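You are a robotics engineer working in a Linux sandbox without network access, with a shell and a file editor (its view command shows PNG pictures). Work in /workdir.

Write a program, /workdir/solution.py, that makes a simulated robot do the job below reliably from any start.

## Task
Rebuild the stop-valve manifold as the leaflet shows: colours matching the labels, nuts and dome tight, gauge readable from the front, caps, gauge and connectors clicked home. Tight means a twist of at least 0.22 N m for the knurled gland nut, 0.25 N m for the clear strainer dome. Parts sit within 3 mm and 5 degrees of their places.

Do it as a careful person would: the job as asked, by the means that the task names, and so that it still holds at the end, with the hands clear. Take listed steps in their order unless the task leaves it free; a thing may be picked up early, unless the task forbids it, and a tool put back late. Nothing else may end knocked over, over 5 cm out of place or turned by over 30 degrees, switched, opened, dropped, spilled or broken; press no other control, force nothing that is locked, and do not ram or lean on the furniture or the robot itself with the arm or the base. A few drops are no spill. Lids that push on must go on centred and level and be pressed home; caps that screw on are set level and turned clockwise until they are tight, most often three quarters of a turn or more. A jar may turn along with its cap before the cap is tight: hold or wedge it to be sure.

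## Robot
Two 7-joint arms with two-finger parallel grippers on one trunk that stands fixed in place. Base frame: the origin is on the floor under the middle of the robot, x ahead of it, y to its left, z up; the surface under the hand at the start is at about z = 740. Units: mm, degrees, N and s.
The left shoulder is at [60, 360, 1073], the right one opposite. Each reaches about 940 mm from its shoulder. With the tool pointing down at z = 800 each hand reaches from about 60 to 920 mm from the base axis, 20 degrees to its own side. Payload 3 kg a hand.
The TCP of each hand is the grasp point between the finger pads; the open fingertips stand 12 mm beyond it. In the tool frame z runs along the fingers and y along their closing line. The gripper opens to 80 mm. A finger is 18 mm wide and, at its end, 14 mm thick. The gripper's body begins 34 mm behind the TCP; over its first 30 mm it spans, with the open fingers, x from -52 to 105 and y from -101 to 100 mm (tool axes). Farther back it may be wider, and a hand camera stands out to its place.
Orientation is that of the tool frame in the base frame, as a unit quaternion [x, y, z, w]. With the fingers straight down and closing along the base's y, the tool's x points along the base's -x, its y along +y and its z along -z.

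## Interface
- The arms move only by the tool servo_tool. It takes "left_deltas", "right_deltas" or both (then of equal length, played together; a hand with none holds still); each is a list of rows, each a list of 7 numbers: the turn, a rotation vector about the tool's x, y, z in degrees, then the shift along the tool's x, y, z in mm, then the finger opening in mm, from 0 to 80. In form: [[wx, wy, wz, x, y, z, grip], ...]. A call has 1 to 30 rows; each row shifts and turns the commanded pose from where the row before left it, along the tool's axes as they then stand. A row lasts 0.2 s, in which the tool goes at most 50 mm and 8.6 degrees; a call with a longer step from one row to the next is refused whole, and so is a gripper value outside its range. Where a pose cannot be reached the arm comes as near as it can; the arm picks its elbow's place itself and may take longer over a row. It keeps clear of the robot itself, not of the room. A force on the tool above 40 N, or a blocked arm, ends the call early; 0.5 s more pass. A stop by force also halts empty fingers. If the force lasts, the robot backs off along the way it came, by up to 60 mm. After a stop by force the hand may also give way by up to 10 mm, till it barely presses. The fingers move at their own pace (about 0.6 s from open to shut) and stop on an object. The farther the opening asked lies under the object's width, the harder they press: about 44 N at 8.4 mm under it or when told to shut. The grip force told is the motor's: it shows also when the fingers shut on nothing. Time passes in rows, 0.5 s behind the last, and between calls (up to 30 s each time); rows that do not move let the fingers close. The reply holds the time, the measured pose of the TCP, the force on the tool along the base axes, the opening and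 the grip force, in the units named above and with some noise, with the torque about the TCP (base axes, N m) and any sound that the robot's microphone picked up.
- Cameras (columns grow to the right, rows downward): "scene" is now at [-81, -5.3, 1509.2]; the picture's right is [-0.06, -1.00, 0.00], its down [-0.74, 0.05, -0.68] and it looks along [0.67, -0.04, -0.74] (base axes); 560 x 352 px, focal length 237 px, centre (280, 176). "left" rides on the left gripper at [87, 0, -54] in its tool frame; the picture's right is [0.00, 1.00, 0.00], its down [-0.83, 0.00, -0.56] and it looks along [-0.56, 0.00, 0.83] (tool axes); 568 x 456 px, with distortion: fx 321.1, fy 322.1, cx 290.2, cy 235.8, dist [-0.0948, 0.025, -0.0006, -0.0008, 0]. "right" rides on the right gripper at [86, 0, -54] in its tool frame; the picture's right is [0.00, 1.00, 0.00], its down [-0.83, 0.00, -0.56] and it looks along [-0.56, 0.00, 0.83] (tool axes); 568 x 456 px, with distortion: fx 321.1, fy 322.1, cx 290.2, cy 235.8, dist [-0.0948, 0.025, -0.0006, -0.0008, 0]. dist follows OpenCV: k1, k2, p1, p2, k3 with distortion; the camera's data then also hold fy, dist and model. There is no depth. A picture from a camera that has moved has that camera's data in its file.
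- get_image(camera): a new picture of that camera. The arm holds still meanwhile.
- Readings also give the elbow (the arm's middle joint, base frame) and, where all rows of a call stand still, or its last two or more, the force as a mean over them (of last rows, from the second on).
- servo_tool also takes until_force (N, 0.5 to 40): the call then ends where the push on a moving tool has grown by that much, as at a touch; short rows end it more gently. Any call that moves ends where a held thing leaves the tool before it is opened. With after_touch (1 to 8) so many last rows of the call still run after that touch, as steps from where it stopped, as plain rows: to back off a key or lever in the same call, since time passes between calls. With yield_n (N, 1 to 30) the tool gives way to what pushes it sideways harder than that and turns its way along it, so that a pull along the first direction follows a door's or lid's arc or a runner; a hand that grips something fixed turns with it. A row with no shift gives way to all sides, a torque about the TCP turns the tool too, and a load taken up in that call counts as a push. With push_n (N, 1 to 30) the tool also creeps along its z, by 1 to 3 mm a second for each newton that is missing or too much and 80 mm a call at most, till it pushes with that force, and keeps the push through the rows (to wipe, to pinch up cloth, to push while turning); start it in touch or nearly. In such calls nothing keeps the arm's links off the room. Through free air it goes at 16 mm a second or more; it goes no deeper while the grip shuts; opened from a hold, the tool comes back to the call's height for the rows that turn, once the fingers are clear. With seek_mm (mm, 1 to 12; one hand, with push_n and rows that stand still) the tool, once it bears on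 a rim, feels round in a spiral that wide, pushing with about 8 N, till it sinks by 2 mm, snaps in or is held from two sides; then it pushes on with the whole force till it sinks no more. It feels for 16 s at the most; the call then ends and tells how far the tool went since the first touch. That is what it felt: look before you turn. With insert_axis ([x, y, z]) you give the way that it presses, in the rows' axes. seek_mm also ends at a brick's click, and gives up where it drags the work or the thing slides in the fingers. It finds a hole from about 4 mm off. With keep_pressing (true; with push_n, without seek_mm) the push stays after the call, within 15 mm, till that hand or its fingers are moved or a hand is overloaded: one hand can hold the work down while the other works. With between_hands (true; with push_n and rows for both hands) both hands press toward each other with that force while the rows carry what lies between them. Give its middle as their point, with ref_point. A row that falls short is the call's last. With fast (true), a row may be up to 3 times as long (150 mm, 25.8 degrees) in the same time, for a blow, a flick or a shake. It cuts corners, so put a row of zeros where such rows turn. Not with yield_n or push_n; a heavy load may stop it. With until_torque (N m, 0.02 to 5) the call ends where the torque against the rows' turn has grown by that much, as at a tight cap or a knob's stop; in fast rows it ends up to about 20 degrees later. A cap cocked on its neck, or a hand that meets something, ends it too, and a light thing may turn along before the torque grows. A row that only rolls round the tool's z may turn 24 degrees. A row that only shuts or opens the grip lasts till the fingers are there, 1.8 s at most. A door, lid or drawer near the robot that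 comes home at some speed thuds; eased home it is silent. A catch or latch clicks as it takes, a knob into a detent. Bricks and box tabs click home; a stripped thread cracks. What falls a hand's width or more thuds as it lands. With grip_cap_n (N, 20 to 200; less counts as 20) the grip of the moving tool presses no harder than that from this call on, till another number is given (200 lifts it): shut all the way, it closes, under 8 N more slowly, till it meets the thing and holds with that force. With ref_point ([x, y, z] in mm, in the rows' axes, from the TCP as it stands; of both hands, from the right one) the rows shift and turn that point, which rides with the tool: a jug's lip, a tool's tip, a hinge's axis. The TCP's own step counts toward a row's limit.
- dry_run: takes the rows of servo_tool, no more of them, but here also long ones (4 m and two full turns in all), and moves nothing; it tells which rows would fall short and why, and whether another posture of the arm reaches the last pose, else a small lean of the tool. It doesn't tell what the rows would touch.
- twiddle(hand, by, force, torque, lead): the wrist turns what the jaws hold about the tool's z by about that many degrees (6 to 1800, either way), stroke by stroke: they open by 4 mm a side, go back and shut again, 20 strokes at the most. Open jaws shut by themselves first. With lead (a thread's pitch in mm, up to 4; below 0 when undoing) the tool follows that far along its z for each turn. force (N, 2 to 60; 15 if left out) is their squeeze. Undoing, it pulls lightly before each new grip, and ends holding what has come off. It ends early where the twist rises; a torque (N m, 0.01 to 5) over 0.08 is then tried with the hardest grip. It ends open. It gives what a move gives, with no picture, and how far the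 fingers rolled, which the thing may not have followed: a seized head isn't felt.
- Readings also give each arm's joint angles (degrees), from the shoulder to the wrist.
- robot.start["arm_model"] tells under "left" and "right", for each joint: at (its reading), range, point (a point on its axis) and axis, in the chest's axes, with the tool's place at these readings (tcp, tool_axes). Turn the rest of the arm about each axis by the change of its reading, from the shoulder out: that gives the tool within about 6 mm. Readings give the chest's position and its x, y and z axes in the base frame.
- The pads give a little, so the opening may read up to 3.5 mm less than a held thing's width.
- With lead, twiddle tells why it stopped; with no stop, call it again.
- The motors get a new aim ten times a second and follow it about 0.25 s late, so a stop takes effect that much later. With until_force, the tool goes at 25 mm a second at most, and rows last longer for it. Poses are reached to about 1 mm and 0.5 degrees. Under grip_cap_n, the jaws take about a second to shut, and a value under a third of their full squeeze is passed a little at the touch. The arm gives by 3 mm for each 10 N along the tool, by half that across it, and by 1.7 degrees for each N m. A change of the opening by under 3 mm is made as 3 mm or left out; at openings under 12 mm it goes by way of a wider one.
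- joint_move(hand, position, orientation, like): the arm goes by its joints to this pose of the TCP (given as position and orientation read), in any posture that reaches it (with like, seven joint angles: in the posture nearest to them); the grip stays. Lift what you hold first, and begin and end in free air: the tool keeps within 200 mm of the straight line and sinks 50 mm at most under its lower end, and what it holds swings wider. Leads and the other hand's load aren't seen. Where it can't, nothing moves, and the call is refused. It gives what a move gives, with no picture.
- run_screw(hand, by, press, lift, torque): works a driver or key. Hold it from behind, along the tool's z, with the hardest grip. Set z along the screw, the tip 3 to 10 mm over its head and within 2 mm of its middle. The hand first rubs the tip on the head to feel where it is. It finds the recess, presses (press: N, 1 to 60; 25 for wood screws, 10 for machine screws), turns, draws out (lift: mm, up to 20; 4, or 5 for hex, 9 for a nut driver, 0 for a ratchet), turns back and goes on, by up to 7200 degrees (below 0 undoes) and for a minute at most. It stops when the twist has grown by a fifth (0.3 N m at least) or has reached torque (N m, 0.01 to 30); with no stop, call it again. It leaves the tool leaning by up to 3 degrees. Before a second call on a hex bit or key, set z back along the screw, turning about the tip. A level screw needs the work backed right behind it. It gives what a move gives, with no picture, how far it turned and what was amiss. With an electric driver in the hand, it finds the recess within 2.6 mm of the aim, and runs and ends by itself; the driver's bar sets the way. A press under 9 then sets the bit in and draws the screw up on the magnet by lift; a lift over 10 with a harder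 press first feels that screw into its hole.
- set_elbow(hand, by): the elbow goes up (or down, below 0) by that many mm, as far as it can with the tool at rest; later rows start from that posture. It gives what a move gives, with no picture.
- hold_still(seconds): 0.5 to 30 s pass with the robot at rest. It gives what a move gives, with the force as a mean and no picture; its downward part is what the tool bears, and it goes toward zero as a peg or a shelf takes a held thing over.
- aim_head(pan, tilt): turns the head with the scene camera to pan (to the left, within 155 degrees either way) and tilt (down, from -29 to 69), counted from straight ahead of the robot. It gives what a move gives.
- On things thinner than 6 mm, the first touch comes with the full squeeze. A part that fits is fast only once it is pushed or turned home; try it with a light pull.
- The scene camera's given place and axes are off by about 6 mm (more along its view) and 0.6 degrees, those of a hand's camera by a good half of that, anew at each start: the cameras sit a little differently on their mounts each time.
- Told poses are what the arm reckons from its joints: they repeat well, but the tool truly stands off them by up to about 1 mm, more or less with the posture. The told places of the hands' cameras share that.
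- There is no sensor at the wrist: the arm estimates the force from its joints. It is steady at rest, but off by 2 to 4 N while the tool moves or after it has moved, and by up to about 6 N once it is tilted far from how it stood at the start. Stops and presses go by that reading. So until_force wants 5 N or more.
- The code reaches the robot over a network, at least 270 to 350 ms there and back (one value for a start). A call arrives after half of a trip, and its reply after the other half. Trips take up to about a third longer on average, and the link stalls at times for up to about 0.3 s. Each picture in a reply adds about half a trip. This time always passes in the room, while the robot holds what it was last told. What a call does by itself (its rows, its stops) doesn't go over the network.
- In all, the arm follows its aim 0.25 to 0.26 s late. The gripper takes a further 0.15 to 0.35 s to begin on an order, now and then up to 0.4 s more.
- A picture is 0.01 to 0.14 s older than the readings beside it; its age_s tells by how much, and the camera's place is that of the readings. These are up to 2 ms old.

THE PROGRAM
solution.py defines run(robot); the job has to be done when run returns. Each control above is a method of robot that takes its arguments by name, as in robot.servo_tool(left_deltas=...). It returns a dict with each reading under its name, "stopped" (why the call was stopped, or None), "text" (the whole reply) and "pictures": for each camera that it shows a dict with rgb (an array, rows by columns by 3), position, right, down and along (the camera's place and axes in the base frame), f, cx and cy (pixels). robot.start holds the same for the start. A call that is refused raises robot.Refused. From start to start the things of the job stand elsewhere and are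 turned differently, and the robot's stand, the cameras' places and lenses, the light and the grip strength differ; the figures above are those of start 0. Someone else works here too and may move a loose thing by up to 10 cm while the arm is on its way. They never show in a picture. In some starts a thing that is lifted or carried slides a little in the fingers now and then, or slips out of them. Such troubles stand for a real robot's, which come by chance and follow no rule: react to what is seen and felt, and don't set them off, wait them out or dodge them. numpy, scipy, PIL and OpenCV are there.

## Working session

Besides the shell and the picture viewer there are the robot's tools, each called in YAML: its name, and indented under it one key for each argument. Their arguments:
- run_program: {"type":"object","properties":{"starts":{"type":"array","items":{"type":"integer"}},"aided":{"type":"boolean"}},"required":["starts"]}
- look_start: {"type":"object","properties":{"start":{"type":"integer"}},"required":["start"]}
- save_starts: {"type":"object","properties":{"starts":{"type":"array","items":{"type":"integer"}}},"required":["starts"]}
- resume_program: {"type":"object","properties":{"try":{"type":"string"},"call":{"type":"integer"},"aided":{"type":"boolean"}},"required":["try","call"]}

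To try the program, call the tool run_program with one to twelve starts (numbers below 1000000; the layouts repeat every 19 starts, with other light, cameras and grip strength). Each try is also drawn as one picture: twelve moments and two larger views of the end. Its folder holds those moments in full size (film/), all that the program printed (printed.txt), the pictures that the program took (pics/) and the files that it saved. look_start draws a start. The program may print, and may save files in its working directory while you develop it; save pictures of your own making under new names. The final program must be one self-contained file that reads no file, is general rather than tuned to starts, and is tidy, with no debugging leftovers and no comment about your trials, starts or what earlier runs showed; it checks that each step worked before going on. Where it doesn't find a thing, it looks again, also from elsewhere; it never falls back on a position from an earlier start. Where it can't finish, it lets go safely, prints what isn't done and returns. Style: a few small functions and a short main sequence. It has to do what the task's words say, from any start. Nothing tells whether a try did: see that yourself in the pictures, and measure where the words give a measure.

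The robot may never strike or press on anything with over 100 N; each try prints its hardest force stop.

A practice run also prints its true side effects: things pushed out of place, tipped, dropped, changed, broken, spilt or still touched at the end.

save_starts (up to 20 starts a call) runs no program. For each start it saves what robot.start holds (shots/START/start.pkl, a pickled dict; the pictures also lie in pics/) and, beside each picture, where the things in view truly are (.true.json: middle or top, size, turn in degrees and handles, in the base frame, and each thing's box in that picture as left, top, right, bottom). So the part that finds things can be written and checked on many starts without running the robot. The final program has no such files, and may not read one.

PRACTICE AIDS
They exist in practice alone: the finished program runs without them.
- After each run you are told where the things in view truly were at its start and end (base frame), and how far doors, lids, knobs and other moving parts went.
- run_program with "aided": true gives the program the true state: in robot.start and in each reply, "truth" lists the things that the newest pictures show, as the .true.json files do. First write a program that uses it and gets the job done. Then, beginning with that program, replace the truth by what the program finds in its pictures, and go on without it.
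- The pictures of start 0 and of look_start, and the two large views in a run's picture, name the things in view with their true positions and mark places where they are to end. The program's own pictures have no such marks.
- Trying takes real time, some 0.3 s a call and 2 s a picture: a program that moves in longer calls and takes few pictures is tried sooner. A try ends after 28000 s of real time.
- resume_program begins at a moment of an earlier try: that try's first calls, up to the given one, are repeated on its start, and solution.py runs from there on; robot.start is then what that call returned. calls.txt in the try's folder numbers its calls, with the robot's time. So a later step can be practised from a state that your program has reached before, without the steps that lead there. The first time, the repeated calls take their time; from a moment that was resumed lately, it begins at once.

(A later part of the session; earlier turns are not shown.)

```bash
cd /workdir && cat src/g_plan.py src/h_bench.py src/i_job.py
```

```text
# ---------------------------------------------------------------- choosing how to take and set down a part

@dataclass(eq=False)
class Part:
    kind: Kind
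    pose: Pose

    def points(self, spacing=1.4):
        return self.pose.apply(shell(self.kind.body, spacing))

    @property
    def middle(self):
        return self.pose.apply(self.kind.middle)

    @property
    def level(self):
        """Whether it stands on its foot or on its head."""
        return abs(self.pose.lean - 90) > 84

    @property
    def visible(self):
        """Its body, without the foot that a rack's hole hides."""
        if self.level and 3 < self.pose.pos[2] - TABLE < 10 and self.kind.height > 40:
            return *self.kind.body, Ring(-1, 14, 40, 0, "brass", drawn=False)
        return self.kind.body

    @property
    def ways(self):
        """How far its pose may be off."""
        if not self.level:
            return freedoms((8, 8, 3), (8, 8, 8))
        return freedoms((8, 8, 3), (0, 0, 10 if self.kind == WHEEL else 0))


@dataclass
class Grasp:
    arm: Arm
    yaw: float
    tilt: float
    height: float
    width: float
    wall: float
    short: float

    @property
    def opening(self):
        return self.width + 11

    def station(self, part):
        """Where the tool takes the part; the fingertips keep off what it lies on."""
        yaw = self.yaw if part.level else self.yaw + wrap(heading(part.pose.rot[:, 2]) - self.yaw, 180)
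        rot = attitude(yaw, self.tilt)
        pads = part.pose.apply((0, 0, self.height)) + self.wall * rot[:, 1] - self.short * unit(rot[:, 2] * (1, 1, 0))
        floor = max(TABLE, part.points(6)[:, 2].min() - 1)
        pads[2] = max(pads[2], floor + 2.5 + np.abs(rot[2]) @ (9, 0, 8.5))
        return np.r_[pads - 3 * rot[:, 2], yaw, self.tilt]


def holding(held, foot, yaw, lean=0.0):
    """The station that brings the foot of a part, held in this pose to the tool, to a point with a lean."""
    tilt = wrap(heading(-held.rot[::-2, 2]) + lean)
    return np.r_[foot - attitude(yaw, tilt) @ held.pos, yaw, tilt]


def grasps(arm, part, space):
    """The ways in which an arm can take a part, each with its cost, the cheapest first."""
    kind, found = part.kind, []
    yaws = arm.yaws(part.pose.pos) if part.level else arm.yaws(part.pose.pos, heading(part.pose.rot[:, 2]), 180)
    walls = (kind.wall, -kind.wall) if kind.wall else (0,)
    for yaw, tilt, grip, wall in itertools.product(yaws, range(-60, 41, 5), kind.grips, walls):
        for short in (0, 6) if abs(tilt) > 25 and part.level else (0,):
            grasp = Grasp(arm, yaw, tilt, *grip, wall, short)
            found.append((arm.strain(grasp.station(part), grasp.opening, space) + short / 3 + kind.grips.index(grip), grasp))
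    return sorted((pair for pair in found if pair[0] < np.inf), key=lambda pair: pair[0])


def setting(arm, kind, held, opening, target, space, tilts):
    """The cheapest yaw at which to bring a held part upright into the target pose, with its cost."""
    if not tilts[0] <= holding(held, target.pos, 0)[4] <= tilts[1]:
        return np.inf, 0
    spin = heading(tool_at(holding(held, target.pos, 0)).outer(held).rot[:, 0])
    yaws = arm.yaws(target.pos, heading(target.rot[:, 0]) - spin, kind.period) if kind.period else arm.yaws(target.pos)
    return min(((arm.strain(holding(held, target.pos, yaw), opening, space), yaw) for yaw in yaws), default=(np.inf, 0))


def cheapest(part, picks, target, space, tilts):
    """Of the ways to take a part, the one that is cheapest together with setting it into the target pose."""
    best = np.inf, None
    for cost, grasp in picks:
        if cost < best[0]:
            held = tool_at(grasp.station(part)).inner(part.pose)
            cost += setting(grasp.arm, part.kind, held, grasp.opening, target, space, tilts)[0]
            best = min(best, (cost, grasp), key=lambda pair: pair[0])
    return best


# ---------------------------------------------------------------- what is known of the bench

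class Bench:
    def __init__(self, robot):
        self.arms = Arm(robot, "left"), Arm(robot, "right")
        self.loose, self.fitted, self.scenery = [], (), painted([])

    def sweep(self):
        """Pictures of the whole bench from above, by hand."""
        views = {}
        for arm in self.arms:
            arm.move(raised(arm.station, max(0, 1030 - arm.station[2])))
            arm.move(arm.rest)
        for arm in self.arms:
            arm.grip(80)
            views[arm] = []
            for x, y in [(410, y) for y in range(350, -1, -70)] + [(700, y) for y in range(0, 351, 70)]:
                arm.move(np.array([x, arm.side * y, 1030, 0, 0]))
                views[arm].append(arm.look())
            arm.move(arm.rest)
        return views

    def survey(self, by_arm):
        """Seats the cameras, then finds the manifold, its labels, the parts and the heights of all else."""
        for arm, views in by_arm.items():
            arm.mount, arm.white = calibrate(views), paper_white(views)
            for view in views:
                view.white = arm.white
        focus = Focus(sum(by_arm.values(), []))
        self.manifold = self.find_manifold(focus)
        self.steps = leaflet(read_labels(focus.views, self.manifold))
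        kinds = [kind for kind, _ in self.steps]
        for kind in dict.fromkeys(kinds):
            self.loose += self.find(kind, focus, standing(kind), kinds.count(kind))
        self.chart(relief(focus.views))

    def find_manifold(self, focus):
        poses = focus.proposals(PORTS, [Pose(TABLE * UP, turn([0, 0, yaw])) for yaw in range(-18, 19, 3)], 3)
        pose, rating = max((settle(best_views(focus.views, pose.pos), PORTS, pose, freedoms((8, 8, 2), (0, 0, 3)))
                            for pose in poses), key=lambda pair: pair[1])
        if rating < 0.33:
            raise Trouble("the manifold was not found")
        return pose

    def find(self, kind, focus, poses, count):
        """Up to so many parts of a kind that rest on something and are not known yet."""
        found, heights = [], np.maximum(self.space().heights, TABLE)
        for pose in focus.proposals(Part(kind, poses[0]).visible, poses, count + 7):
            part = Part(kind, pose)
            rating = observe(part, best_views(focus.views, part.middle))
            above = part.points()[:, 2] - heights[cells_of(part.points())]
            if rating > 0.18 and np.mean(above < -4) < 0.3 and above.min() < 12:
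                found.append((rating, part))
        return [part for _, part in sorted(found, key=lambda pair: -pair[0])[:count]]

    def search(self, part):
        """Looks for a part round where it was last, then all over the bench."""
        self.loose.remove(part)
        point, space = np.r_[part.middle[:2], TABLE + 15], self.space()
        arm = max(self.arms, key=lambda arm: (len(arm.viewpoints(point, space)), arm.side * point[1]))
        self.park(arm)
        views = []
        for station in arm.viewpoints(point, space):
            arm.travel(station, space)
            arm.grip(80)
            views.append(arm.look())
        area = np.repeat(np.round(point[:2]), 2) + (-160, 160, -160, 160)
        found = self.find(part.kind, Focus(views, area), fallen(part.kind), 1) if len(views) > 1 else []
        if not found:
            self.park()
            found = self.find(part.kind, Focus(sum(self.sweep().values(), [])), fallen(part.kind), 1)
        self.loose += found

    def park(self, but=None):
        for arm in self.arms:
            if arm is not but and norm(arm.station - arm.rest) > 10:
                arm.travel(arm.rest, self.space())

    def chart(self, heights):
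        """Keeps the heights of what is neither manifold nor part, and where the table is bare."""
        self.bare = np.abs(heights - TABLE) < 6
        heights = heights[tuple(ndimage.distance_transform_edt(heights == 0, return_distances=False, return_indices=True))]
        heights[cv2.dilate(painted([self.manifold.apply(CASTING)]), disc(6)) > 0] = 0
        for part in self.loose:
            near = cv2.dilate(painted([part.points()]), disc(16)) > 0
            heights[near] = np.minimum(heights[near], TABLE + 21 * (len(part.visible) > len(part.kind.body)))
        self.scenery = heights * (heights > TABLE + 10)

    def space(self, without=None):
        clouds = [self.manifold.apply(points) for points in (CASTING, shell(PORTS + self.fitted, 1.4))]
        return Space(painted(clouds + [part.points() for part in self.loose if part is not without]), self.scenery)

    def seat(self, kind, port, manifold=None):
        return (manifold or self.manifold).outer(Pose(np.array([*port, kind.seat])))

    def clearings(self, part):
        """Spots of bare table within both arms' reach, the roomiest first."""
        room = CELL * ndimage.distance_transform_edt(self.space(part).heights == 0)
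        firm = ndimage.uniform_filter(self.bare.astype(float), 25) > 0.9
        spots = ground((360, 560, -160, 160), 20, TABLE).reshape(-1, 3)
        worth = np.minimum(room[cells_of(spots)], 100) * firm[cells_of(spots)] - norm(spots - part.middle, axis=1) / 30
        return spots[np.argsort(-worth)[:3]]


def standing(kind):
    """The poses, over the origin, in which a part stands on the table or in a rack."""
    foot = TABLE + (7 if kind in (GAUGE, CONNECTOR) else 0)
    return [Pose(foot * UP, turn([0, 0, yaw])) for yaw in ((0, 15, 30) if kind == WHEEL else (0,))]


def fallen(kind):
    """The poses, over the origin, in which a part may lie on the table, the plate, the rack or the casting."""
    leans = (60, 90) if kind == GAUGE else (90,)
    rots = [turn([0, 0, yaw]) @ turn([0, lean, 0]) for lean in leans for yaw in range(0, 360, 20)]
    rots += [pose.rot for pose in standing(kind)] + [turn([0, 180, 0])] * (not kind.reversible)
    return [Pose((TABLE + floor + 0.5 - np.min(shell(kind.body, 6) @ rot[2])) * UP - rot @ kind.middle * (1, 1, 0), rot)
            for rot in rots for floor in (0, 8, 21, 46)]


def observe(part, views, span=4.5):
    """Corrects a part's pose from views of it, and returns how well it fits them."""
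    part.pose, rating = settle(views, part.visible, part.pose, part.ways, span)
    if part.kind.reversible and part.pose.lean > 90:
        part.pose = part.pose.moved(np.r_[0, 0, 0, 180 * part.pose.rot[:, 0]], part.kind.middle)
    if part.kind == GAUGE:
        part.pose = read_dial(views, part.pose)
    return rating


# ---------------------------------------------------------------- the job

def tilts_at_port(kind):
    return (-3, 3) if kind.torque or kind.wall else (-26, 21)


def plan(bench, kind, port):
    """The part to take for a port, how to take it, and the clearing to bring it to if it can't go there at once."""
    options = []
    for part in (part for part in bench.loose if part.kind == kind):
        space = bench.space(part)
        picks = sorted((pick for arm in bench.arms for pick in grasps(arm, part, space)), key=lambda pair: pair[0])
        options.append((*cheapest(part, picks, bench.seat(kind, port), space, tilts_at_port(kind)), part, None))
        if kind != GAUGE and options[-1][0] > 6:
            for spot in map(Pose, bench.clearings(part)):
                cost, grasp = cheapest(part, picks, spot, space, (-61, 41))
                options.append((cost + 6, grasp, part, spot))
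    cost, grasp, part, spot = min(options, key=lambda option: option[0], default=[np.inf] * 4)
    if cost == np.inf:
        raise Trouble("no hand can take it")
    return part, grasp, spot


def pick(bench, part, grasp):
    """Comes down on a part, checking its place on the way, and takes it."""
    arm, views = grasp.arm, []
    bench.park(arm)
    arm.travel(raised(grasp.station(part), 110), bench.space())
    arm.grip(grasp.opening)
    for rise in (110, 42, 0):
        if views:
            arm.move(raised(grasp.station(part), rise), 12 if rise else 4, until_force=9)
        views.append(arm.look())
        seen = copy(part)
        observe(seen, views, 6.5 if rise > 100 else 1.5)
        if rate(views[-1:], seen.visible, seen.pose)[0] < 0.2:
            raise Trouble("it is not where it was seen")
        part.pose = seen.pose
    arm.grip(0)
    if abs(arm.gap + 1.1 - grasp.width) > 2.5:
        raise Trouble("the fingers missed it")
    held = arm.tool.inner(part.pose)
    arm.load, arm.held = part, held.shifted((0, -grasp.wall - held.apply((0, 0, grasp.height))[1], 0))


def in_hand(kind, held, views):
    """The pose of a held part to the tool, corrected if the views show that it has slid."""
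    return held


def around(bench, port):
    """The manifold as built so far, with only what is near a port drawn."""
    return tuple(replace(ring, drawn=np.hypot(ring.x - port[0], ring.y - port[1]) < 70) for ring in PORTS + bench.fitted)


def sight_port(bench, port, views, load):
    """The manifold's pose as this arm sees it at a port."""
    views = [view.without(view.tool.apply(load)) for view in views]
    return settle(views, around(bench, port), bench.manifold, freedoms((5, 5, 2)), 3.5)[0]


def mouth(bench, port):
    """The height of what stands highest on a port."""
    return max(ring.top for ring in PORTS + bench.fitted if (ring.x, ring.y) == port)


def sink(arm, station, force):
    """Goes down slowly till it pushes with a force; returns how far above the station it got."""
    arm.go(raised(station, -4), 1.5 if force > 10 else 2.0, until_force=force)
    return arm.station[2] - station[2]


def insert(bench, grasp, port):
    """Brings the held part over its port, lines it up by sight and lowers it in. Returns the manifold's pose."""
    arm = grasp.arm
    kind, space = arm.load.kind, bench.space(arm.load)
    gap, seat = mouth(bench, port) - kind.seat, bench.seat(kind, port)
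    yaw = setting(arm, kind, arm.held, grasp.opening, seat, space, (-90, 90))[1]
    arm.travel(raised(holding(arm.held, seat.pos, yaw), gap + 70), space)
    views = [arm.look()]
    arm.move(raised(holding(arm.held, seat.pos, yaw), gap + 28), 20)
    views.append(arm.look())
    arm.held = in_hand(kind, arm.held, views)
    manifold = sight_port(bench, port, views, arm.held.apply(shell(kind.body, 6)))
    station = holding(arm.held, bench.seat(kind, port, manifold).pos, yaw)
    for rise in (14, 5):
        arm.move(raised(station, gap + rise), 6)
    arm.clicked = False
    if sink(arm, station, 6) > kind.travel + 2.5 and not kind.wall:
        arm.servo([arm.STILL] * 5, push_n=10, seek_mm=4, insert_axis=list(-arm.tool.rot[2]))
    if kind.torque:
        screw(arm, kind)
    if kind.push and not arm.clicked:
        sink(arm, raised(station, -10), kind.push)
    return manifold


def let_go(arm, opening):
    arm.grip(max(opening, arm.opening))
    arm.go(raised(arm.station, 55), 20)


def screw(arm, kind):
    """Turns a nut or the dome on till it is tight."""
    arm.opening, arm.load = arm.gap + 8, None
    for _ in range(4):
        if "torque" in (arm.call("twiddle", hand=arm.hand, by=1440, force=15, torque=kind.torque, lead=2) or ""):
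            return
    raise Trouble("it does not get tight")


def set_down(bench, grasp, spot):
    """Stands the held part on a clearing."""
    arm = grasp.arm
    space = bench.space(arm.load)
    yaw = setting(arm, arm.load.kind, arm.held, grasp.opening, spot, space, (-90, 90))[1]
    station = holding(arm.held, spot.pos, yaw)
    arm.travel(raised(station, 20), space)
    sink(arm, station, 5)
    arm.held = arm.tool.inner(Pose(spot.pos, arm.load.pose.rot))
    let_go(arm, grasp.opening - 3)


def inspect(bench, arm, kind, port, manifold):
    """How far above its seat a part is seen to sit, and how well it is seen there."""
    body = seated(kind, port) + tuple(replace(ring, drawn=False) for ring in PORTS + bench.fitted)
    views, rises = [arm.look()], np.arange(-3, 22, 0.5)
    ratings = rate(views, body, manifold, rises[:, None] * UP)
    return rises[ratings.argmax()], ratings.max()


def attempt(bench, kind, port):
    """One move of a part toward its port; returns whether it is home."""
    part, grasp, spot = plan(bench, kind, port)
    try:
        pick(bench, part, grasp)
        if spot:
            set_down(bench, grasp, spot)
            return False
        manifold = insert(bench, grasp, port)
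        let_go(grasp.arm, grasp.opening - 3)
        inspect(bench, grasp.arm, kind, port, manifold)
    except Trouble as trouble:
        print(f"{kind.name}: {trouble}; looking for it again")
        let_go(grasp.arm, grasp.opening)
        bench.search(part)
        return False
    bench.loose.remove(part)
    bench.fitted += seated(kind, port)
    return True


def run(robot):
    bench = Bench(robot)
    bench.survey(bench.sweep())
    for kind, port in bench.steps:
        try:
            if not any(attempt(bench, kind, port) for _ in range(6)):
                print("not done:", kind.name)
        except Trouble as trouble:
            print("not done:", kind.name, trouble)
    bench.park()
```

```bash
cd /workdir && cat harness.py hooks.py exphead.py data.py k8.py k9.py m4.py; ls runs; ls benches; ls start0/pics
```

```text
# ======== development harness
import pickle as _pk, time as _time, traceback as _tb
np.set_printoptions(precision=1, suppress=True, linewidth=200)
_LOG = open('log.txt', 'w'); _VIEWS = []; _S = dict(tag='', truth=[], calls=0, clock=0)
def _log(*a): print('[%d]' % _S['calls'], *a, file=_LOG, flush=True)
def _ang(p): return np.array([np.degrees(np.arcsin(p.rot[0, 2])), np.degrees(np.arcsin(p.rot[1, 2]))])
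class _Robot:
    def __init__(self, robot): self._r = robot; self.start = robot.start; self.Refused = robot.Refused
    def __getattr__(self, name):
        def f(**k):
            r = getattr(self._r, name)(**k); _S['calls'] += 1; _S['clock'] = r.get('clock', _S['clock'])
            if r.get('truth'): _S['truth'] = r['truth']
            extra = [l for l in r['text'].split('\n') if any(w in l for w in ('heard', 'stopped', 'rolled', 'first touch', 'seek', 'felt'))]
            if extra and name != 'dry_run':
                h = k.get('hand') or ('left' if 'left_deltas' in k else 'right')
                _log('   ', name, {a: b for a, b in k.items() if 'deltas' not in a and a != 'insert_axis'}, np.array(r[h + '_position']), 'F', np.array(r[h + '_force']), 'gap', r[h + '_finger_gap'], ' | '.join(extra).replace('the force on the tool changed by as much as was asked', 'TOUCH').replace("; the commanded pose now lies on the row's line, as far along as the tool got", '')[:260])
            return r
        return f
def _wrap(name, after=None, before=None, owner=None):
    owner = owner or globals(); get = (lambda: owner[name]) if isinstance(owner, dict) else (lambda: getattr(owner, name)); f = get()
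    def g(*a, **k):
        pre = before(*a, **k) if before else None
        r = f(*a, **k)
        if after: after(r, pre, *a, **k)
        return r
    if isinstance(owner, dict): owner[name] = g
    else: setattr(owner, name, g)
def _look(v, pre, arm):
    _VIEWS.append(dict(tag=_S['tag'], call=_S['calls'], hand=arm.hand, tool=(v.tool.pos, v.tool.rot), gap=v.gap, mount=arm.mount, white=arm.white, truth=_S['truth'], pic={k: x for k, x in v.picture.items() if k != 'rgb'}))
    v.number = len(_VIEWS) - 1
_EV = []
def _ev(what, views, **k): _EV.append(dict(what=what, views=[getattr(v, 'number', -1) for v in views], **k))
def _truth(part):
    c = [t for t in _S['truth'] if part.kind.name.split()[-1] in t['name']]
    if not c: return ''
    t = min(c, key=lambda t: norm(t['centre'][:2] - part.middle[:2])); return 'err %s' % (part.middle - t['centre'])
exec(open('/workdir/hooks.py').read())
_run = run
def run(robot):
    t = _time.time()
    try: _run(_Robot(robot))
    except Exception: _log(_tb.format_exc()); print(_tb.format_exc()[-500:])
    _pk.dump(dict(views=_VIEWS, events=_EV), open('views.pkl', 'wb')); print('calls', _S['calls'], 'clock', _S['clock'], 'real', round(_time.time() - t))
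def _p(r, pre, bench, kind, port):
    part, g, spot = r; _S['tag'] = kind.name
    _log('PLAN', kind.name, port, part.pose.pos, 'lean %.0f' % part.pose.lean, g.arm.hand, 'yaw %.0f tilt %.0f h %.0f' % (g.yaw, g.tilt, g.height), 'stage %s' % spot.pos if spot else '')
_wrap('plan', _p)
def _o(r, pre, part, views, *a):
    if _S['tag']:
        _log('  seen #%d' % views[-1].number, part.pose.pos, 'lean %.0f spin %.0f' % (part.pose.lean, heading(part.pose.rot[:, 0])), 'rate %.2f last %.2f' % (r, rate(views[-1:], part.visible, part.pose)[0]), _truth(part))
        _ev('observe', views, kind=part.kind.name, pose=(part.pose.pos, part.pose.rot))
_wrap('observe', _o)
_wrap('pick', lambda r, pre, b, part, g: _log('  held', g.arm.held.pos, _ang(g.arm.held), 'gap', g.arm.gap))
def _ih(r, pre, kind, held, views):
    tool = views[-1].tool
    ways = np.array([np.r_[4 * tool.rot[:, 0], 0, 0, 0], np.r_[4 * tool.rot[:, 2], 0, 0, 0], np.r_[0, 0, 0, 6 * tool.rot[:, 1]]])
    o = []
    for v in views:
        s = v.tool.inner(refine([v], kind.body, v.tool.outer(held), ways, (10, 6, 3, 2)))
        o += ['#%d' % v.number, s.apply(kind.middle) - held.apply(kind.middle), '%.1f' % (_ang(s) - _ang(held))[0], 'r %.2f/%.2f' % (rate([v], kind.body, v.tool.outer(held))[0], rate([v], kind.body, v.tool.outer(s))[0])]
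    _log('  inhand', *o); _ev('inhand', views, kind=kind.name, pose=(held.pos, held.rot))
_wrap('in_hand', _ih)
def _sp(r, pre, bench, port, views, load):
    _log('  port', r.apply((*port, 0)), 'vs survey', r.apply((*port, 0)) - bench.manifold.apply((*port, 0))); _ev('port', views, port=port, fitted=[tuple(vars(g).values()) for g in bench.fitted], pose=(r.pos, r.rot), load=load)
_wrap('sight_port', _sp)
_wrap('sink', lambda r, pre, arm, st, f: _log('  sink', f, 'short %.1f' % r, 'side', (arm.station - st)[:2], 'yaw %.0f tilt %.1f' % tuple(arm.station[3:])))
_wrap('look', _look, owner=Arm)
def _in(r, pre, bench, arm, kind, port, m):
    _log('  INSPECT #%d' % (len(_VIEWS) - 1), kind.name, 'rise %.1f rate %.2f' % r, 'clicked', arm.clicked, _truth(Part(kind, bench.seat(kind, port, m))))
_wrap('inspect', _in)
def _sb(bench, part): _log('SEARCH', part.kind.name, part.middle); _S['tag'] = ''; return list(bench.loose)
def _sa(r, pre, bench, part):
    for p in bench.loose:
        if p not in pre: _log('FOUND', p.middle, 'lean %.0f' % p.pose.lean, _truth(p), '#%d' % (len(_VIEWS) - 1))
    _log('   truth', [(t['centre'], t['tilt']) for t in _S['truth'] if part.kind.name.split()[-1] in t['name']])
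_wrap('search', _sa, _sb, owner=Bench)
_wrap('survey', lambda r, pre, b, v: _log('SURVEY', len(b.loose), b.manifold.pos), owner=Bench)
_print = print
def print(*a, **k):
    _print(*a, **k)
    if 'file' not in k: _print('[%d] PRINT' % _S['calls'], *a, file=_LOG, flush=True)

np.set_printoptions(precision=2, suppress=True, linewidth=200)
import re as _re, time as _time
class R:
    def __init__(s, r): s._r = r; s.start = r.start; s.Refused = r.Refused; s.quiet = False
    def __getattr__(s, name):
        def f(**k):
            t = _time.time(); r = getattr(s._r, name)(**k); s.last = r
            h = k.get('hand') or k.get('camera') or ('left' if 'left_deltas' in k else 'right')
            if name != 'get_image' and not s.quiet:
                extra = [l for l in r['text'].split('\n') if any(w in l for w in ('heard', 'stopped', 'rolled', 'first touch', 'seek', 'felt'))]
                rot = Rotation.from_quat(r[h + '_orientation']).as_matrix()
                print('%.0fs/%.0f' % (r['clock'], _time.time() - t), name[:5], {a: b for a, b in k.items() if 'deltas' not in a and a not in ('hand', 'insert_axis')}, np.array(r[h + '_position']), 'yaw %.0f' % (heading(rot[:, 1]) - 90), 'F', np.array(r[h + '_force']), 'Tz', r[h + '_ft_torque'][2], 'gap', r[h + '_finger_gap'], r[h + '_grip_force'], ' | '.join(extra).replace('the force on the tool changed by as much as was asked', 'TOUCH')[:130])
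            return r
        return f
    def truth(s, hand, *words):
        r = s.get_image(camera=hand)
        print('   truth', [(t['name'][-12:], list(map(float, t['centre'])), t.get('tilt'), t.get('yaw')) for t in r.get('truth', []) if any(w in t['name'] for w in words)])
import glob,pickle,json,re,numpy as np,cv2
def folder(s): return [d for d in glob.glob('/workdir/runs/01[012]_start*') if d.endswith('start%d'%s)][0]
def survey(s):
    d=folder(s); S=pickle.load(open(d+'/survey.pkl','rb'))
    fs=[f for f in sorted(glob.glob(d+'/pics/*.png')) if not f.split('/')[-1].startswith('000') and 'scene' not in f]
    assert len(fs)==len(S['log'])
    T={}
    for f,l in zip(fs,S['log']):
        l['pic']['rgb']=cv2.imread(f)[:,:,::-1].copy(); l['file']=f
        for t in l['truth']: T[(t['name'],tuple(t['centre']))]=t
    for t in S['scene_truth']: T[(t['name'],tuple(t['centre']))]=t
    return S['log'],list(T.values()),S['model']
def views(s,n=12):
    from sol import View,paper_white,Pose
    log,T,m=survey(s); M=pickle.load(open('/workdir/mounts2.pkl','rb'))
    V={h:[View(l['pic'],Pose(l['pos'],l['rot']),l['gap'],M[s,h],None) for l in log if l['hand']==h][:n] for h in('left','right')}
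    for h in V:
        w=paper_white(V[h][:12])
        for v in V[h]: v.white=w
    return V,T
def draw(v,body,pose,size=200,half=None,tag=''):
    import sol
    pts,px,n=sol.edge_pixels(v,body,pose); c=(px.min(0)+px.max(0))/2; r=half or int(np.ptp(px,axis=0).max()/2*1.25+4)
    k=size/(2*r); A=np.array([[-k,0,size/2+k*c[0]],[0,-k,size/2+k*c[1]]])
    im=cv2.warpAffine((255*(v.rgb[:,:,::-1]/255)**.75).astype(np.uint8),A,(size,size),flags=cv2.INTER_CUBIC)
    ok=sol.sample(v.mask,px)>.99
    for p,o in zip(px@A[:,:2].T+A[:,2],ok): cv2.circle(im,(int(p[0]*8),int(p[1]*8)),6,(0,255,0) if o else (255,0,255),-1,cv2.LINE_AA,3)
    cv2.putText(im,tag,(2,11),0,.38,(0,255,255))
    return im
def sheet(ims,cols,name='/workdir/pics/m1.png'):
    ims=list(ims)
    while len(ims)%cols: ims.append(ims[0]*0)
    cv2.imwrite(name,np.vstack([np.hstack(ims[i:i+cols]) for i in range(0,len(ims),cols)]))
def body_of(n):
    import sol
    c=n.split()[0]
    return sol.cartridge_body(c) if 'cartridge' in n else sol.cap_body(c) if 'cap' in n else sol.NUT if 'nut' in n else sol.WHEEL if 'wheel' in n else sol.SEAL if 'ring' in n else sol.CONNECTOR if 'conn' in n else sol.STRAINER if 'gauze' in n else sol.DOME if 'dome' in n else sol.GAUGE
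def run13():
    from sol import View,Pose
    L=pickle.load(open('/workdir/runs/013_start11/log.pkl','rb')); M=pickle.load(open('/workdir/mounts2.pkl','rb'))
    fs=[f for f in sorted(glob.glob('/workdir/runs/013_start11/pics/*.png')) if not f.split('/')[-1].startswith('000')]
    V,T=views(11); out=[]
    for l,f in zip(L,fs):
        l['pic']['rgb']=cv2.imread(f)[:,:,::-1].copy()
        out.append(View(l['pic'],Pose(l['pos'],l['rot']),l['gap'],M[11,l['hand']],V[l['hand']][0].white))
    return out,L
def logged(folder):
    import sol
    L=pickle.load(open('/workdir/runs/'+folder+'/views.pkl','rb'))
    fs=[f for f in sorted(glob.glob('/workdir/runs/'+folder+'/pics/*.png'),key=lambda f:int(f.split('/')[-1].split('_')[0])) if not f.split('/')[-1].startswith('000')]
    assert len(fs)==len(L['views']),(len(fs),len(L['views']))
    last={l['hand']:l for l in L['views']}
    def get(i):
        l=L['views'][i]; pic=dict(l['pic'],rgb=cv2.imread(fs[i])[:,:,::-1].copy())
        v=sol.View(pic,sol.Pose(*l['tool']),l['gap'],last[l['hand']]['mount'],last[l['hand']]['white']); v.truth=l['truth']; v.number=i
        return v
    return L,get
def kind_named(name):
    import sol
    return {k.name:k for k,_ in sol.leaflet(('red','blue','green'))}[name]
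def true_pose(truths,kind,near):
    import sol
    c=[t for t in truths if kind.name.split()[-1] in t['name'] and not('dome' in t['name'] and kind.name=='strainer') and 'thumb' not in t['name']]
    if not c: return None
    t=min(c,key=lambda t:np.linalg.norm(t['centre'][:2]-near[:2]))
    if np.linalg.norm(t['centre'][:2]-near[:2])>8: return None
    return sol.Pose(np.array([*t['centre'][:2],t['foot_top_z'][0]],float)),t
from data import *
from sol import *
import sol,sys,time,types
def bench_of(s):
    V,T=views(s)
    start={h+'_'+k:v for h,y in(('left',540),('right',-540)) for k,v in dict(position=[380,y,1060],orientation=[0,1,0,0],finger_gap=80).items()}
    b=Bench(types.SimpleNamespace(start=start)); M=pickle.load(open('mounts2.pkl','rb'))
    sol.calibrate=lambda vs: vs[0].mount
    b.survey({b.arms[0]:V['left'],b.arms[1]:V['right']}); return b
if __name__=='__main__':
  import os; os.makedirs('benches',exist_ok=True)
  for s in map(int,sys.argv[1:]):
    b=bench_of(s); pickle.dump(b,open('benches/%d.pkl'%s,'wb')); print(s,len(b.loose),flush=True)
from sol import *
import pickle,sys,time
for s in map(int,sys.argv[1:]):
    b=pickle.load(open('benches/%d.pkl'%s,'rb')); out=[]; t=time.time(); n=0
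    for kind,port in b.steps:
        for k in range(3):
            try: part,g,spot=plan(b,kind,port)
            except Trouble as e:
                out.append('!!%s %s'%(kind.name,[p.pose.pos.round() for p in b.loose if p.kind==kind])); part=[p for p in b.loose if p.kind==kind][0]; break
            st=g.station(part); sp=b.space(part); cr=sp.crowding(g.arm.points(st,g.opening)); n+=1
            held=tool_at(st).inner(part.pose); c,y=setting(g.arm,kind,held,g.opening,spot or b.seat(kind,port),sp,(-90,90))
            if g.tilt or cr>1 or c>3: out.append('%s%s[t%d s%d c%g|%.1f]'%(kind.name.split()[-1][:5],'>' if spot else '',g.tilt,g.arm.slack(st),cr,c))
            if not spot: break
            part.pose=spot
        b.loose.remove(part); b.fitted+=seated(kind,port)
    print(s,n,'%ds'%(time.time()-t),' '.join(out),flush=True)
from sol import *
import re
class Rb: start={'right_position':[600,-300,1000],'right_orientation':[0,1,0,0],'right_finger_gap':80,'right_joint angles':[0]*7}
arm=Arm(Rb,'right')
for l in open('runs/022_start13/log.txt'):
    a=[np.array(x.replace(',',' ').split(),float) for x in re.findall(r'\[(.*?)\]',l)]
    st=a[0]; tool=tool_at(st); _,w,f=arm.limb(tool); x,y,z=unit(f+0.21*UP)@tool.rot
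    nominal=arm.middle_yaw(st)-st[3]; roll=nominal+wrap(heading((x,y))-45*arm.side-nominal)
    if st[4] or st[3]>80: print(st,a[1][4:],'model J6 %.0f J7 %.0f'%(heading((-z,np.hypot(x,y))),roll-45),'nominal %.0f'%(nominal-45),'slack %.0f'%arm.slack(st))
002_start1
003_start0
004_start0
005_start0
006_start0
007_start0
008_start0
009_start0
010_start0
010_start3
011_start1
011_start10
011_start2
011_start4
011_start5
011_start6
011_start7
011_start8
011_start9
012_start11
012_start12
012_start13
012_start14
012_start15
012_start16
012_start17
012_start18
013_start11
014_start4
014_start7
015_start7
016_start11
016_start13
016_start4
016_start7
017_start7
018_start7
019_start7
020_start7
021_start13
022_start13
023_start13
0.pkl
1.pkl
10.pkl
11.pkl
12.pkl
13.pkl
14.pkl
15.pkl
16.pkl
17.pkl
18.pkl
2.pkl
3.pkl
4.pkl
5.pkl
6.pkl
7.pkl
8.pkl
9.pkl
000_left.json
000_left.png
000_right.json
000_right.png
000_scene.json
000_scene.png
```

View /workdir/start0/pics/000_scene.png

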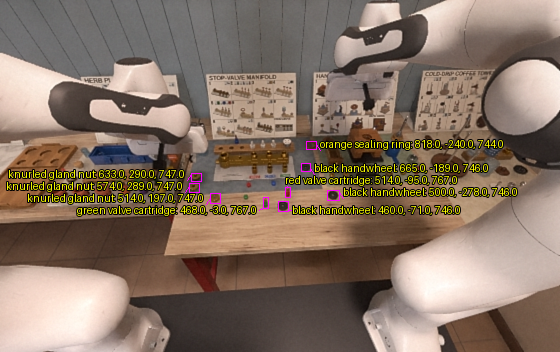

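```bash
cd /workdir && ls runs/016_start4 runs/016_start4/film; cat runs/016_start13/log.txt | cut -c1-220 | head -120
```

```text
runs/016_start4:
calls.txt
film
film.png
log.txt
pics
printed.txt
solution.py
views.pkl

runs/016_start4/film:
00_0s.png
01_39s.png
02_76s.png
03_119s.png
04_168s.png
05_240s.png
06_463s.png
07_698s.png
08_1018s.png
09_1256s.png
10_1538s.png
11_1772s.png
[55] SURVEY 19 [650.6 -62.1 738.6]
[55] PLAN red cartridge (0, 0) [462.7 112.6 739.3] lean 0 right yaw 45 tilt 0 h 48 
[59]   seen #24 [462.9 113.1 738.5] lean 0 spin 0 rate 0.50 last 0.50 err [-0.1  0.1 -1.7]
[61]   seen #25 [462.6 113.2 739.2] lean 0 spin 0 rate 0.56 last 0.55 err [-0.4  0.2 -1. ]
[63]   seen #26 [462.4 113.  739.8] lean 0 spin 0 rate 0.57 last 0.51 err [-0.6 -0.  -0.4]
[64]   held [ 1.  -0.1 49.8] [-0.2  0.2] gap 8.8
[69]   inhand #27 [ 0.4  0.  -0.4] 0.5 r 0.52/0.52 #28 [ 2.4 -0.  -0.8] 4.6 r 0.48/0.49
[69]   port [650.9 -62.3 739.7] vs survey [ 0.3 -0.2  1.1]
[72]     servo_tool {'until_force': 6} [652.  -61.6 835.6] F [0.4 0.2 0.2] gap 8.8 stopped in row 16 (right hand): TOUCH
[72]   sink 6 short 0.2 side [0.5 0.1] yaw 30 tilt -0.3
[75]   INSPECT #29 red cartridge rise -1.0 rate 0.46 clicked False err [-0.1 -0.3 -0.5]
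[75] PLAN blue cartridge (0, -66) [627.6 165.  739.4] lean 0 right yaw 45 tilt 0 h 48 
[78]   seen #30 [628.5 165.8 737.9] lean 0 spin 0 rate 0.45 last 0.45 err [ 0.5  0.8 -2.3]
[80]   seen #31 [628.3 165.8 738.3] lean 0 spin 0 rate 0.46 last 0.42 err [ 0.3  0.8 -1.9]
[82]   seen #32 [627.7 165.4 739.6] lean 0 spin 0 rate 0.45 last 0.40 err [-0.3  0.4 -0.6]
[83]   held [-0.3 -0.1 49.7] [0.2 0.1] gap 8.8
[88]   inhand #33 [ 0.7 -0.  -0.9] 0.6 r 0.54/0.51 #34 [ 1.   0.  -1.2] 0.7 r 0.57/0.55
[88]   port [ 651.2 -128.2  739.6] vs survey [ 0.6 -0.1  1. ]
[91]     servo_tool {'until_force': 6} [ 651.4 -127.4  835. ] F [ 1.4 -1.   2. ] gap 8.8 stopped in row 15 (right hand): TOUCH
[91]   sink 6 short -0.3 side [0.3 0.7] yaw 15 tilt -0.4
[94]   INSPECT #35 blue cartridge rise -1.0 rate 0.41 clicked False err [ 0.2 -0.2 -0.6]
[94] PLAN green cartridge (0, -132) [798.6 -79.6 739.3] lean 0 right yaw 0 tilt 0 h 48 
[97]   seen #36 [799.  -79.6 738.8] lean 0 spin 0 rate 0.37 last 0.37 err [-0.  -0.6 -1.4]
[99]   seen #37 [799.  -79.5 739.1] lean 0 spin 0 rate 0.37 last 0.35 err [ 0.  -0.5 -1.1]
[101]   seen #38 [798.5 -79.3 739.9] lean 0 spin 0 rate 0.37 last 0.35 err [-0.5 -0.3 -0.3]
[102]   held [ 0.   0.1 51.2] [ 0.5 -0.1] gap 9.0
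[108]   inhand #39 [ 0.3 -0.  -0.5] 0.5 r 0.50/0.49 #40 [ 0.7  0.  -0.9] 0.6 r 0.52/0.51
[108]   port [ 650.6 -194.1  740.3] vs survey [ 0.  -0.   1.8]
[111]     servo_tool {'until_force': 6} [ 651.  -194.1  837.1] F [1.  0.  0.4] gap 8.8 stopped in row 16 (right hand): TOUCH
[111]   sink 6 short -0.4 side [-0.1 -0. ] yaw 15 tilt -0.2
[114]   INSPECT #41 green cartridge rise -0.5 rate 0.45 clicked False err [-0.4 -0.1  0.1]
[114] PLAN gland nut (0, 0) [471.4 161.7 738.6] lean 0 right yaw 45 tilt 0 h 16 
[117]   seen #42 [471.6 162.1 738. ] lean 0 spin 0 rate 0.71 last 0.71 err [ 0.6  0.1 -1.6]
[119]   seen #43 [471.1 161.8 739. ] lean 0 spin 0 rate 0.74 last 0.66 err [ 0.1 -0.2 -0.6]
[121]   seen #44 [470.6 161.4 740.1] lean 0 spin 0 rate 0.67 last 0.45 err [-0.4 -0.6  0.5]
[122]   held [ 1.1 -0.  17.3] [0.1 0. ] gap 37.1
[127]   inhand #45 [ 0.1  0.  -0. ] 0.3 r 0.38/0.38 #46 [ 0.1 -0.   0. ] 0.4 r 0.36/0.37
[127]   port [651.3 -62.1 739.4] vs survey [0.7 0.  0.8]
[130]     servo_tool {'until_force': 6} [651.4 -61.4 816.9] F [ 0.2 -0.2  0.2] gap 37.2 stopped in row 24 (right hand): TOUCH
[130]   sink 6 short 5.2 side [-0.9  0.1] yaw 30 tilt -0.3
[131]     twiddle {'hand': 'right', 'by': 1440, 'force': 15, 'torque': 0.35, 'lead': 2} [650.4 -62.3 812.2] F [ 0.8 -1.3 -0.9] gap 57.2 fingers rolled: 1030.0
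[132]     twiddle {'hand': 'right', 'by': 1440, 'force': 15, 'torque': 0.35, 'lead': 2} [651.  -61.8 812.4] F [ 0.4 -0.5 -1.7] gap 57.2 fingers rolled: 64.0 | stopped: the twist at the wrist rose to the torque asked for
[135]   INSPECT #47 gland nut rise -0.5 rate 0.56 clicked False err [ 0.3 -0.1 -1.2]
[135] PLAN gland nut (0, -66) [581.7 166.9 739.1] lean 0 right yaw 90 tilt 0 h 16 
[138]   seen #48 [581.  167.3 738.5] lean 0 spin 0 rate 0.63 last 0.63 err [ 0.   0.3 -1.1]
[140]   seen #49 [581.  167.2 739.3] lean 0 spin 0 rate 0.69 last 0.63 err [-0.   0.2 -0.3]
[142]   seen #50 [581.  167.1 739.6] lean 0 spin 0 rate 0.66 last 0.49 err [-0.   0.1 -0. ]
[143]   held [ 0.7  0.  19.2] [0. 0.] gap 37.3
[149]   inhand #51 [ 0.6  0.  -0.6] -0.4 r 0.44/0.43 #52 [ 0.7  0.  -0.7] -0.2 r 0.41/0.40
[149]   port [ 651.3 -128.1  739.8] vs survey [ 0.6 -0.   1.3]
[152]     servo_tool {'until_force': 6} [ 651.3 -127.7  818.6] F [ 0.6 -0.3 -0.5] gap 37.3 stopped in row 26 (right hand): TOUCH
[152]   sink 6 short 4.6 side [-0.3 -0.2] yaw 60 tilt 0.0
[153]     twiddle {'hand': 'right', 'by': 1440, 'force': 15, 'torque': 0.35, 'lead': 2} [ 651.  -127.7  813.7] F [ 0.7 -1.1 -0.4] gap 57.5 fingers rolled: 1070.0
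[154]     twiddle {'hand': 'right', 'by': 1440, 'force': 15, 'torque': 0.35, 'lead': 2} [ 648.3 -129.3  816.8] F [ 1.1 -0.6 -0.3] gap 57.5 fingers rolled: 594.0 | stopped: the twist at the wrist rose to the torque asked 
[157]   INSPECT #53 gland nut rise 10.0 rate 0.14 clicked False err [ 2.3  0.9 -0.8]
[157] PLAN gland nut (0, -132) [680.8 164.3 739.5] lean 0 left yaw -75 tilt 0 h 16 stage [390. 150. 740.]
[161]   seen #54 [681.  164.  738.2] lean 0 spin 0 rate 0.66 last 0.66 err [-0.  -1.  -1.4]
[163]   seen #55 [680.8 164.7 739.6] lean 0 spin 0 rate 0.62 last 0.50 err [-0.2 -0.3 -0. ]
[165]   seen #56 [680.8 164.8 739.8] lean 0 spin 0 rate 0.60 last 0.46 err [-0.2 -0.2  0.2]
[166]   held [ 0.  -0.  18.9] [0.2 0. ] gap 37.4
[169]     servo_tool {'until_force': 5} [391.3 149.7 758.6] F [ 0.5 -1.3 -0.7] gap 37.4 stopped in row 12 (left hand): TOUCH
[169]   sink 5 short -0.3 side [ 1.2 -0.3] yaw -30 tilt -0.2
[171] PLAN gland nut (0, -132) [391.3 149.8 739.7] lean 0 right yaw 60 tilt 0 h 16 
[175]   seen #57 [391.4 148.9 739. ] lean 0 spin 45 rate 0.68 last 0.68 err [ 0.4 -0.1 -0.6]
[177]   seen #58 [391.3 148.8 739.4] lean 0 spin 45 rate 0.73 last 0.66 err [ 0.3 -0.2 -0.2]
[179]   seen #59 [391.1 148.7 739.9] lean 0 spin 45 rate 0.68 last 0.50 err [ 0.1 -0.4  0.3]
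[180]   held [-0.8 -0.1 18.5] [0.4 0.4] gap 37.4
[185]   inhand #60 [ 0.7  0.  -0.5] -0.2 r 0.40/0.39 #61 [ 0.3  0.  -0.2] 0.1 r 0.43/0.43
[185]   port [ 648.2 -194.9  740. ] vs survey [-2.5 -0.8  1.4]
[188]     servo_tool {'until_force': 6} [ 647.4 -195.2  827.3] F [-0.6 -0.6  1.4] gap 37.4 stopped in row 21 (right hand): TOUCH
[188]   sink 6 short 13.8 side [-0.  -0.2] yaw 15 tilt -0.7
[189]     servo_tool {'push_n': 10, 'seek_mm': 4} [ 646.2 -194.7  817.8] F [ 1.3 -0.1 -0.7] gap 37.4 the right tool went since the first touch: [-1.0, 0.2, -9.2] | stopped in row 5 (right hand): it sank and bears again, 
[190]     twiddle {'hand': 'right', 'by': 1440, 'force': 15, 'torque': 0.35, 'lead': 2} [ 647.4 -193.6  813.2] F [ 0.7 -1.  -2.2] gap 57.1 fingers rolled: 1030.0
[191]     twiddle {'hand': 'right', 'by': 1440, 'force': 15, 'torque': 0.35, 'lead': 2} [ 648.  -194.2  813.9] F [ 0.6  0.1 -1.3] gap 57.1 fingers rolled: 112.0 | stopped: the twist at the wrist rose to the torque asked 
[194]   INSPECT #62 gland nut rise -2.5 rate 0.54 clicked False err [ 1.2  0.1 -0.6]
[194] PLAN handwheel (0, 0) [430.9 -72.3 738.8] lean 0 right yaw 30 tilt 0 h 11 
[197]   seen #63 [431.3 -71.8 738.6] lean 0 spin 3 rate 0.55 last 0.55 err [ 0.3  0.2 -2.1]
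[199]   seen #64 [431.4 -71.7 738.3] lean 0 spin 3 rate 0.24 last 0.01 err [ -3.6 -80.7  -2.4]
[199] PRINT handwheel: it is not where it was seen; looking for it again
[200] SEARCH handwheel [431.3 -71.8 743.9]
[211] FOUND [434.7   9.2 744.7] lean 0 err [-0.3  0.2 -1.3] #69
[211]    truth [([515.0, -305.0, 746.0], 0), ([435.0, 9.0, 746.0], 0), ([406.0, -149.0, 746.0], 0)]
[211] PLAN handwheel (0, 0) [434.7   9.2 739.4] lean 0 right yaw 45 tilt 0 h 11 
[214]   seen #70 [435.6   9.2 738.9] lean 0 spin 6 rate 0.55 last 0.55 err [ 0.6  0.2 -1.8]
[216]   seen #71 [435.4   9.  739.6] lean 0 spin 6 rate 0.59 last 0.53 err [ 0.4 -0.  -1.1]
[218]   seen #72 [435.    8.8 740.2] lean 0 spin 6 rate 0.59 last 0.49 err [ 0.  -0.2 -0.4]
[219]   held [ 0.8 -0.  13.8] [0.  0.3] gap 42.8
[224]   inhand #73 [-0.2 -0.  -0.1] 0.5 r 0.50/0.50 #74 [ 0.   0.  -0.2] 0.6 r 0.46/0.46
[224]   port [649.3 -62.4 739.2] vs survey [-1.3 -0.3  0.6]
[227]     servo_tool {'until_force': 6} [649.8 -61.6 844.6] F [-1.2 -1.  -1.3] gap 42.8 stopped in row 8 (right hand): TOUCH
[227]   sink 6 short 11.7 side [-0.2  0.2] yaw 38 tilt -0.2
[228]     servo_tool {'push_n': 10, 'seek_mm': 4} [649.8 -61.7 834.2] F [ 0.8 -0.5 -0.6] gap 42.8 the right tool went since the first touch: [-0.2, 0.1, -10.0] | stopped in row 5 (right hand): it sank and bears again, or
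[231]   INSPECT #75 handwheel rise 2.0 rate 0.56 clicked False err [-0.7 -0.4 -1.5]
[231] PLAN handwheel (0, -66) [ 514.7 -305.2  739.8] lean 0 right yaw 0 tilt 0 h 11 
[234]   seen #76 [ 515.4 -304.6  738. ] lean 0 spin 1 rate 0.49 last 0.49 err [ 0.4  0.4 -2.6]
[236]   seen #77 [ 515.1 -304.4  739.1] lean 0 spin 1 rate 0.52 last 0.47 err [ 0.1  0.6 -1.6]
[238]   seen #78 [ 514.9 -304.4  739.6] lean 0 spin 1 rate 0.48 last 0.33 err [-0.1  0.6 -1.1]
[239]   held [ 1.  -0.  13.7] [0.  0.2] gap 43.2
[244]   inhand #79 [ 0.3 -0.  -0.6] 0.6 r 0.51/0.53 #80 [ 0.4  0.  -0.6] 0.8 r 0.42/0.44
[244]   port [ 648.2 -128.9  739.6] vs survey [-2.4 -0.8  1. ]
[247]     servo_tool {'until_force': 6} [ 649.1 -127.7  833.5] F [0.7 0.5 0.2] gap 43.2 stopped in row 16 (right hand): TOUCH
[247]   sink 6 short 0.2 side [0.2 0.5] yaw 44 tilt -0.1
[250]   INSPECT #81 handwheel rise 1.5 rate 0.53 clicked False err [ 0.2  0.1 -1.1]
[250] PLAN handwheel (0, -132) [ 405.4 -149.8  739.6] lean 0 right yaw 30 tilt 0 h 11 
[253]   seen #82 [ 405.8 -149.1  738.9] lean 0 spin 16 rate 0.57 last 0.57 err [-0.2 -0.1 -1.8]
[255]   seen #83 [ 405.7 -149.2  739.2] lean 0 spin 16 rate 0.61 last 0.55 err [-0.3 -0.2 -1.4]
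[257]   seen #84 [ 405.3 -149.5  740.1] lean 0 spin 16 rate 0.60 last 0.51 err [-0.7 -0.5 -0.6]
[258]   held [ 0.5 -0.  13.9] [0.1 0. ] gap 42.6
[263]   inhand #85 [ 0.1 -0.  -0.2] 0.3 r 0.46/0.46 #86 [ 0.2  0.  -0.3] 0.2 r 0.51/0.50
[263]   port [ 647.6 -194.4  739.6] vs survey [-3.  -0.3  1. ]
[266]     servo_tool {'until_force': 6} [ 647.9 -194.   844.9] F [ 0.8 -0.5 -0.9] gap 42.6 stopped in row 9 (right hand): TOUCH
[266]   sink 6 short 11.4 side [ 0.  -0.1] yaw 59 tilt -0.0
[267]     servo_tool {'push_n': 10, 'seek_mm': 4} [ 647.3 -193.6  834.1] F [0.1 0.3 0.9] gap 42.6 the right tool went since the first touch: [-0.5, 0.3, -10.4] | stopped in row 5 (right hand): it sank and bears again, or
[270]   INSPECT #87 handwheel rise 0.5 rate 0.57 clicked False err [ 0.6 -0.4 -1.1]
[270] PLAN red cap (0, 0) [ 527.3 -182.8  739.5] lean 0 right yaw 0 tilt 0 h 11 
[273]   seen #88 [ 527.7 -182.4  738.3] lean 0 spin 0 rate 0.69 last 0.69 err [-0.3 -0.4 -2.2]
[275]   seen #89 [ 527.4 -182.2  739.6] lean 0 spin 0 rate 0.78 last 0.68 err [-0.6 -0.2 -1. ]
[277]   seen #90 [ 527.1 -182.3  740.2] lean 0 spin 0 rate 0.77 last 0.58 err [-0.9 -0.3 -0.3]
[278]   held [ 0.4 -0.  13.4] [0.1 0.1] gap 18.2
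[283]   inhand #91 [-0.5  0.   0. ] 1.8 r 0.37/0.36 #92 [-0.6 -0.   0.2] 2.0 r 0.34/0.35
```

```bash
cd /workdir && cat e7.py; cat runs/023_start13/printed.txt | cut -c1-200 | head -60; ls runs/*/*.png | tail -5; nproc; free -m
```

```text
def run(robot):
    robot = R(robot); arm = Arm(robot, 'right'); arm.opening = 50.0
    print(arm.go(raised(arm.station, 120)), robot.last['right_joint angles'])
    for st in arm.route(arm.rest)[1:]: print(arm.go(st), robot.last['right_joint angles'], robot.last['right_elbow'])
    arm.call('joint_move', hand='right', position=list(arm.rest[:3]), orientation=[0, 1, 0, 0], like=[0, 0, 0, 120, 0, 60, 0])
    print(robot.last['right_joint angles'], robot.last['right_elbow'])
1414s/0 servo {} [745.9 -54.4 919.6] yaw 61 F [ 1.1  0.3 -0.3] Tz 0.01 gap 50.7 0.1 
1415s/0 servo {} [745.8 -55.6 932.2] yaw 61 F [ 0.7 -0.5 -1.4] Tz -0.01 gap 50.7 0.1 
1416s/0 servo {} [746.7 -57.2 943. ] yaw 60 F [ 0.1  0.2 -1.5] Tz -0.07 gap 50.7 0.0 
out of reach [163.7, -80.8, -91.6, 66.7, -81.0, 92.0, -9.8]
1420s/1 servo {} [ 380.1 -540.8 1058.9] yaw 0 F [ 1.1  0.1 -1.2] Tz 0.04 gap 50.7 0.0 
None [52.4, -82.1, -59.7, 144.6, -59.8, 100.3, 21.9] [-71.0, -646.9, 1158.1]
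1424s/1 joint {'position': [np.int64(380), np.int64(-540), np.int64(1060)], 'orientation': [0, 1, 0, 0], 'like': [0, 0, 0, 120, 0, 60, 0]} [ 380.3 -540.4 1060. ] yaw -0 F [ 0.2  1.2 -1.2] Tz 0.2 gap 5
[-30.0, -31.6, 0.6, 151.3, 0.4, 60.2, -29.6] [-22.0, -312.0, 1384.9]
runs/019_start7/film.png
runs/020_start7/film.png
runs/021_start13/film.png
runs/022_start13/film.png
runs/023_start13/film.png
2
               total        used        free      shared  buff/cache   available
Mem:            3984         354        3515          13         337        3630
Swap:              0           0           0
```

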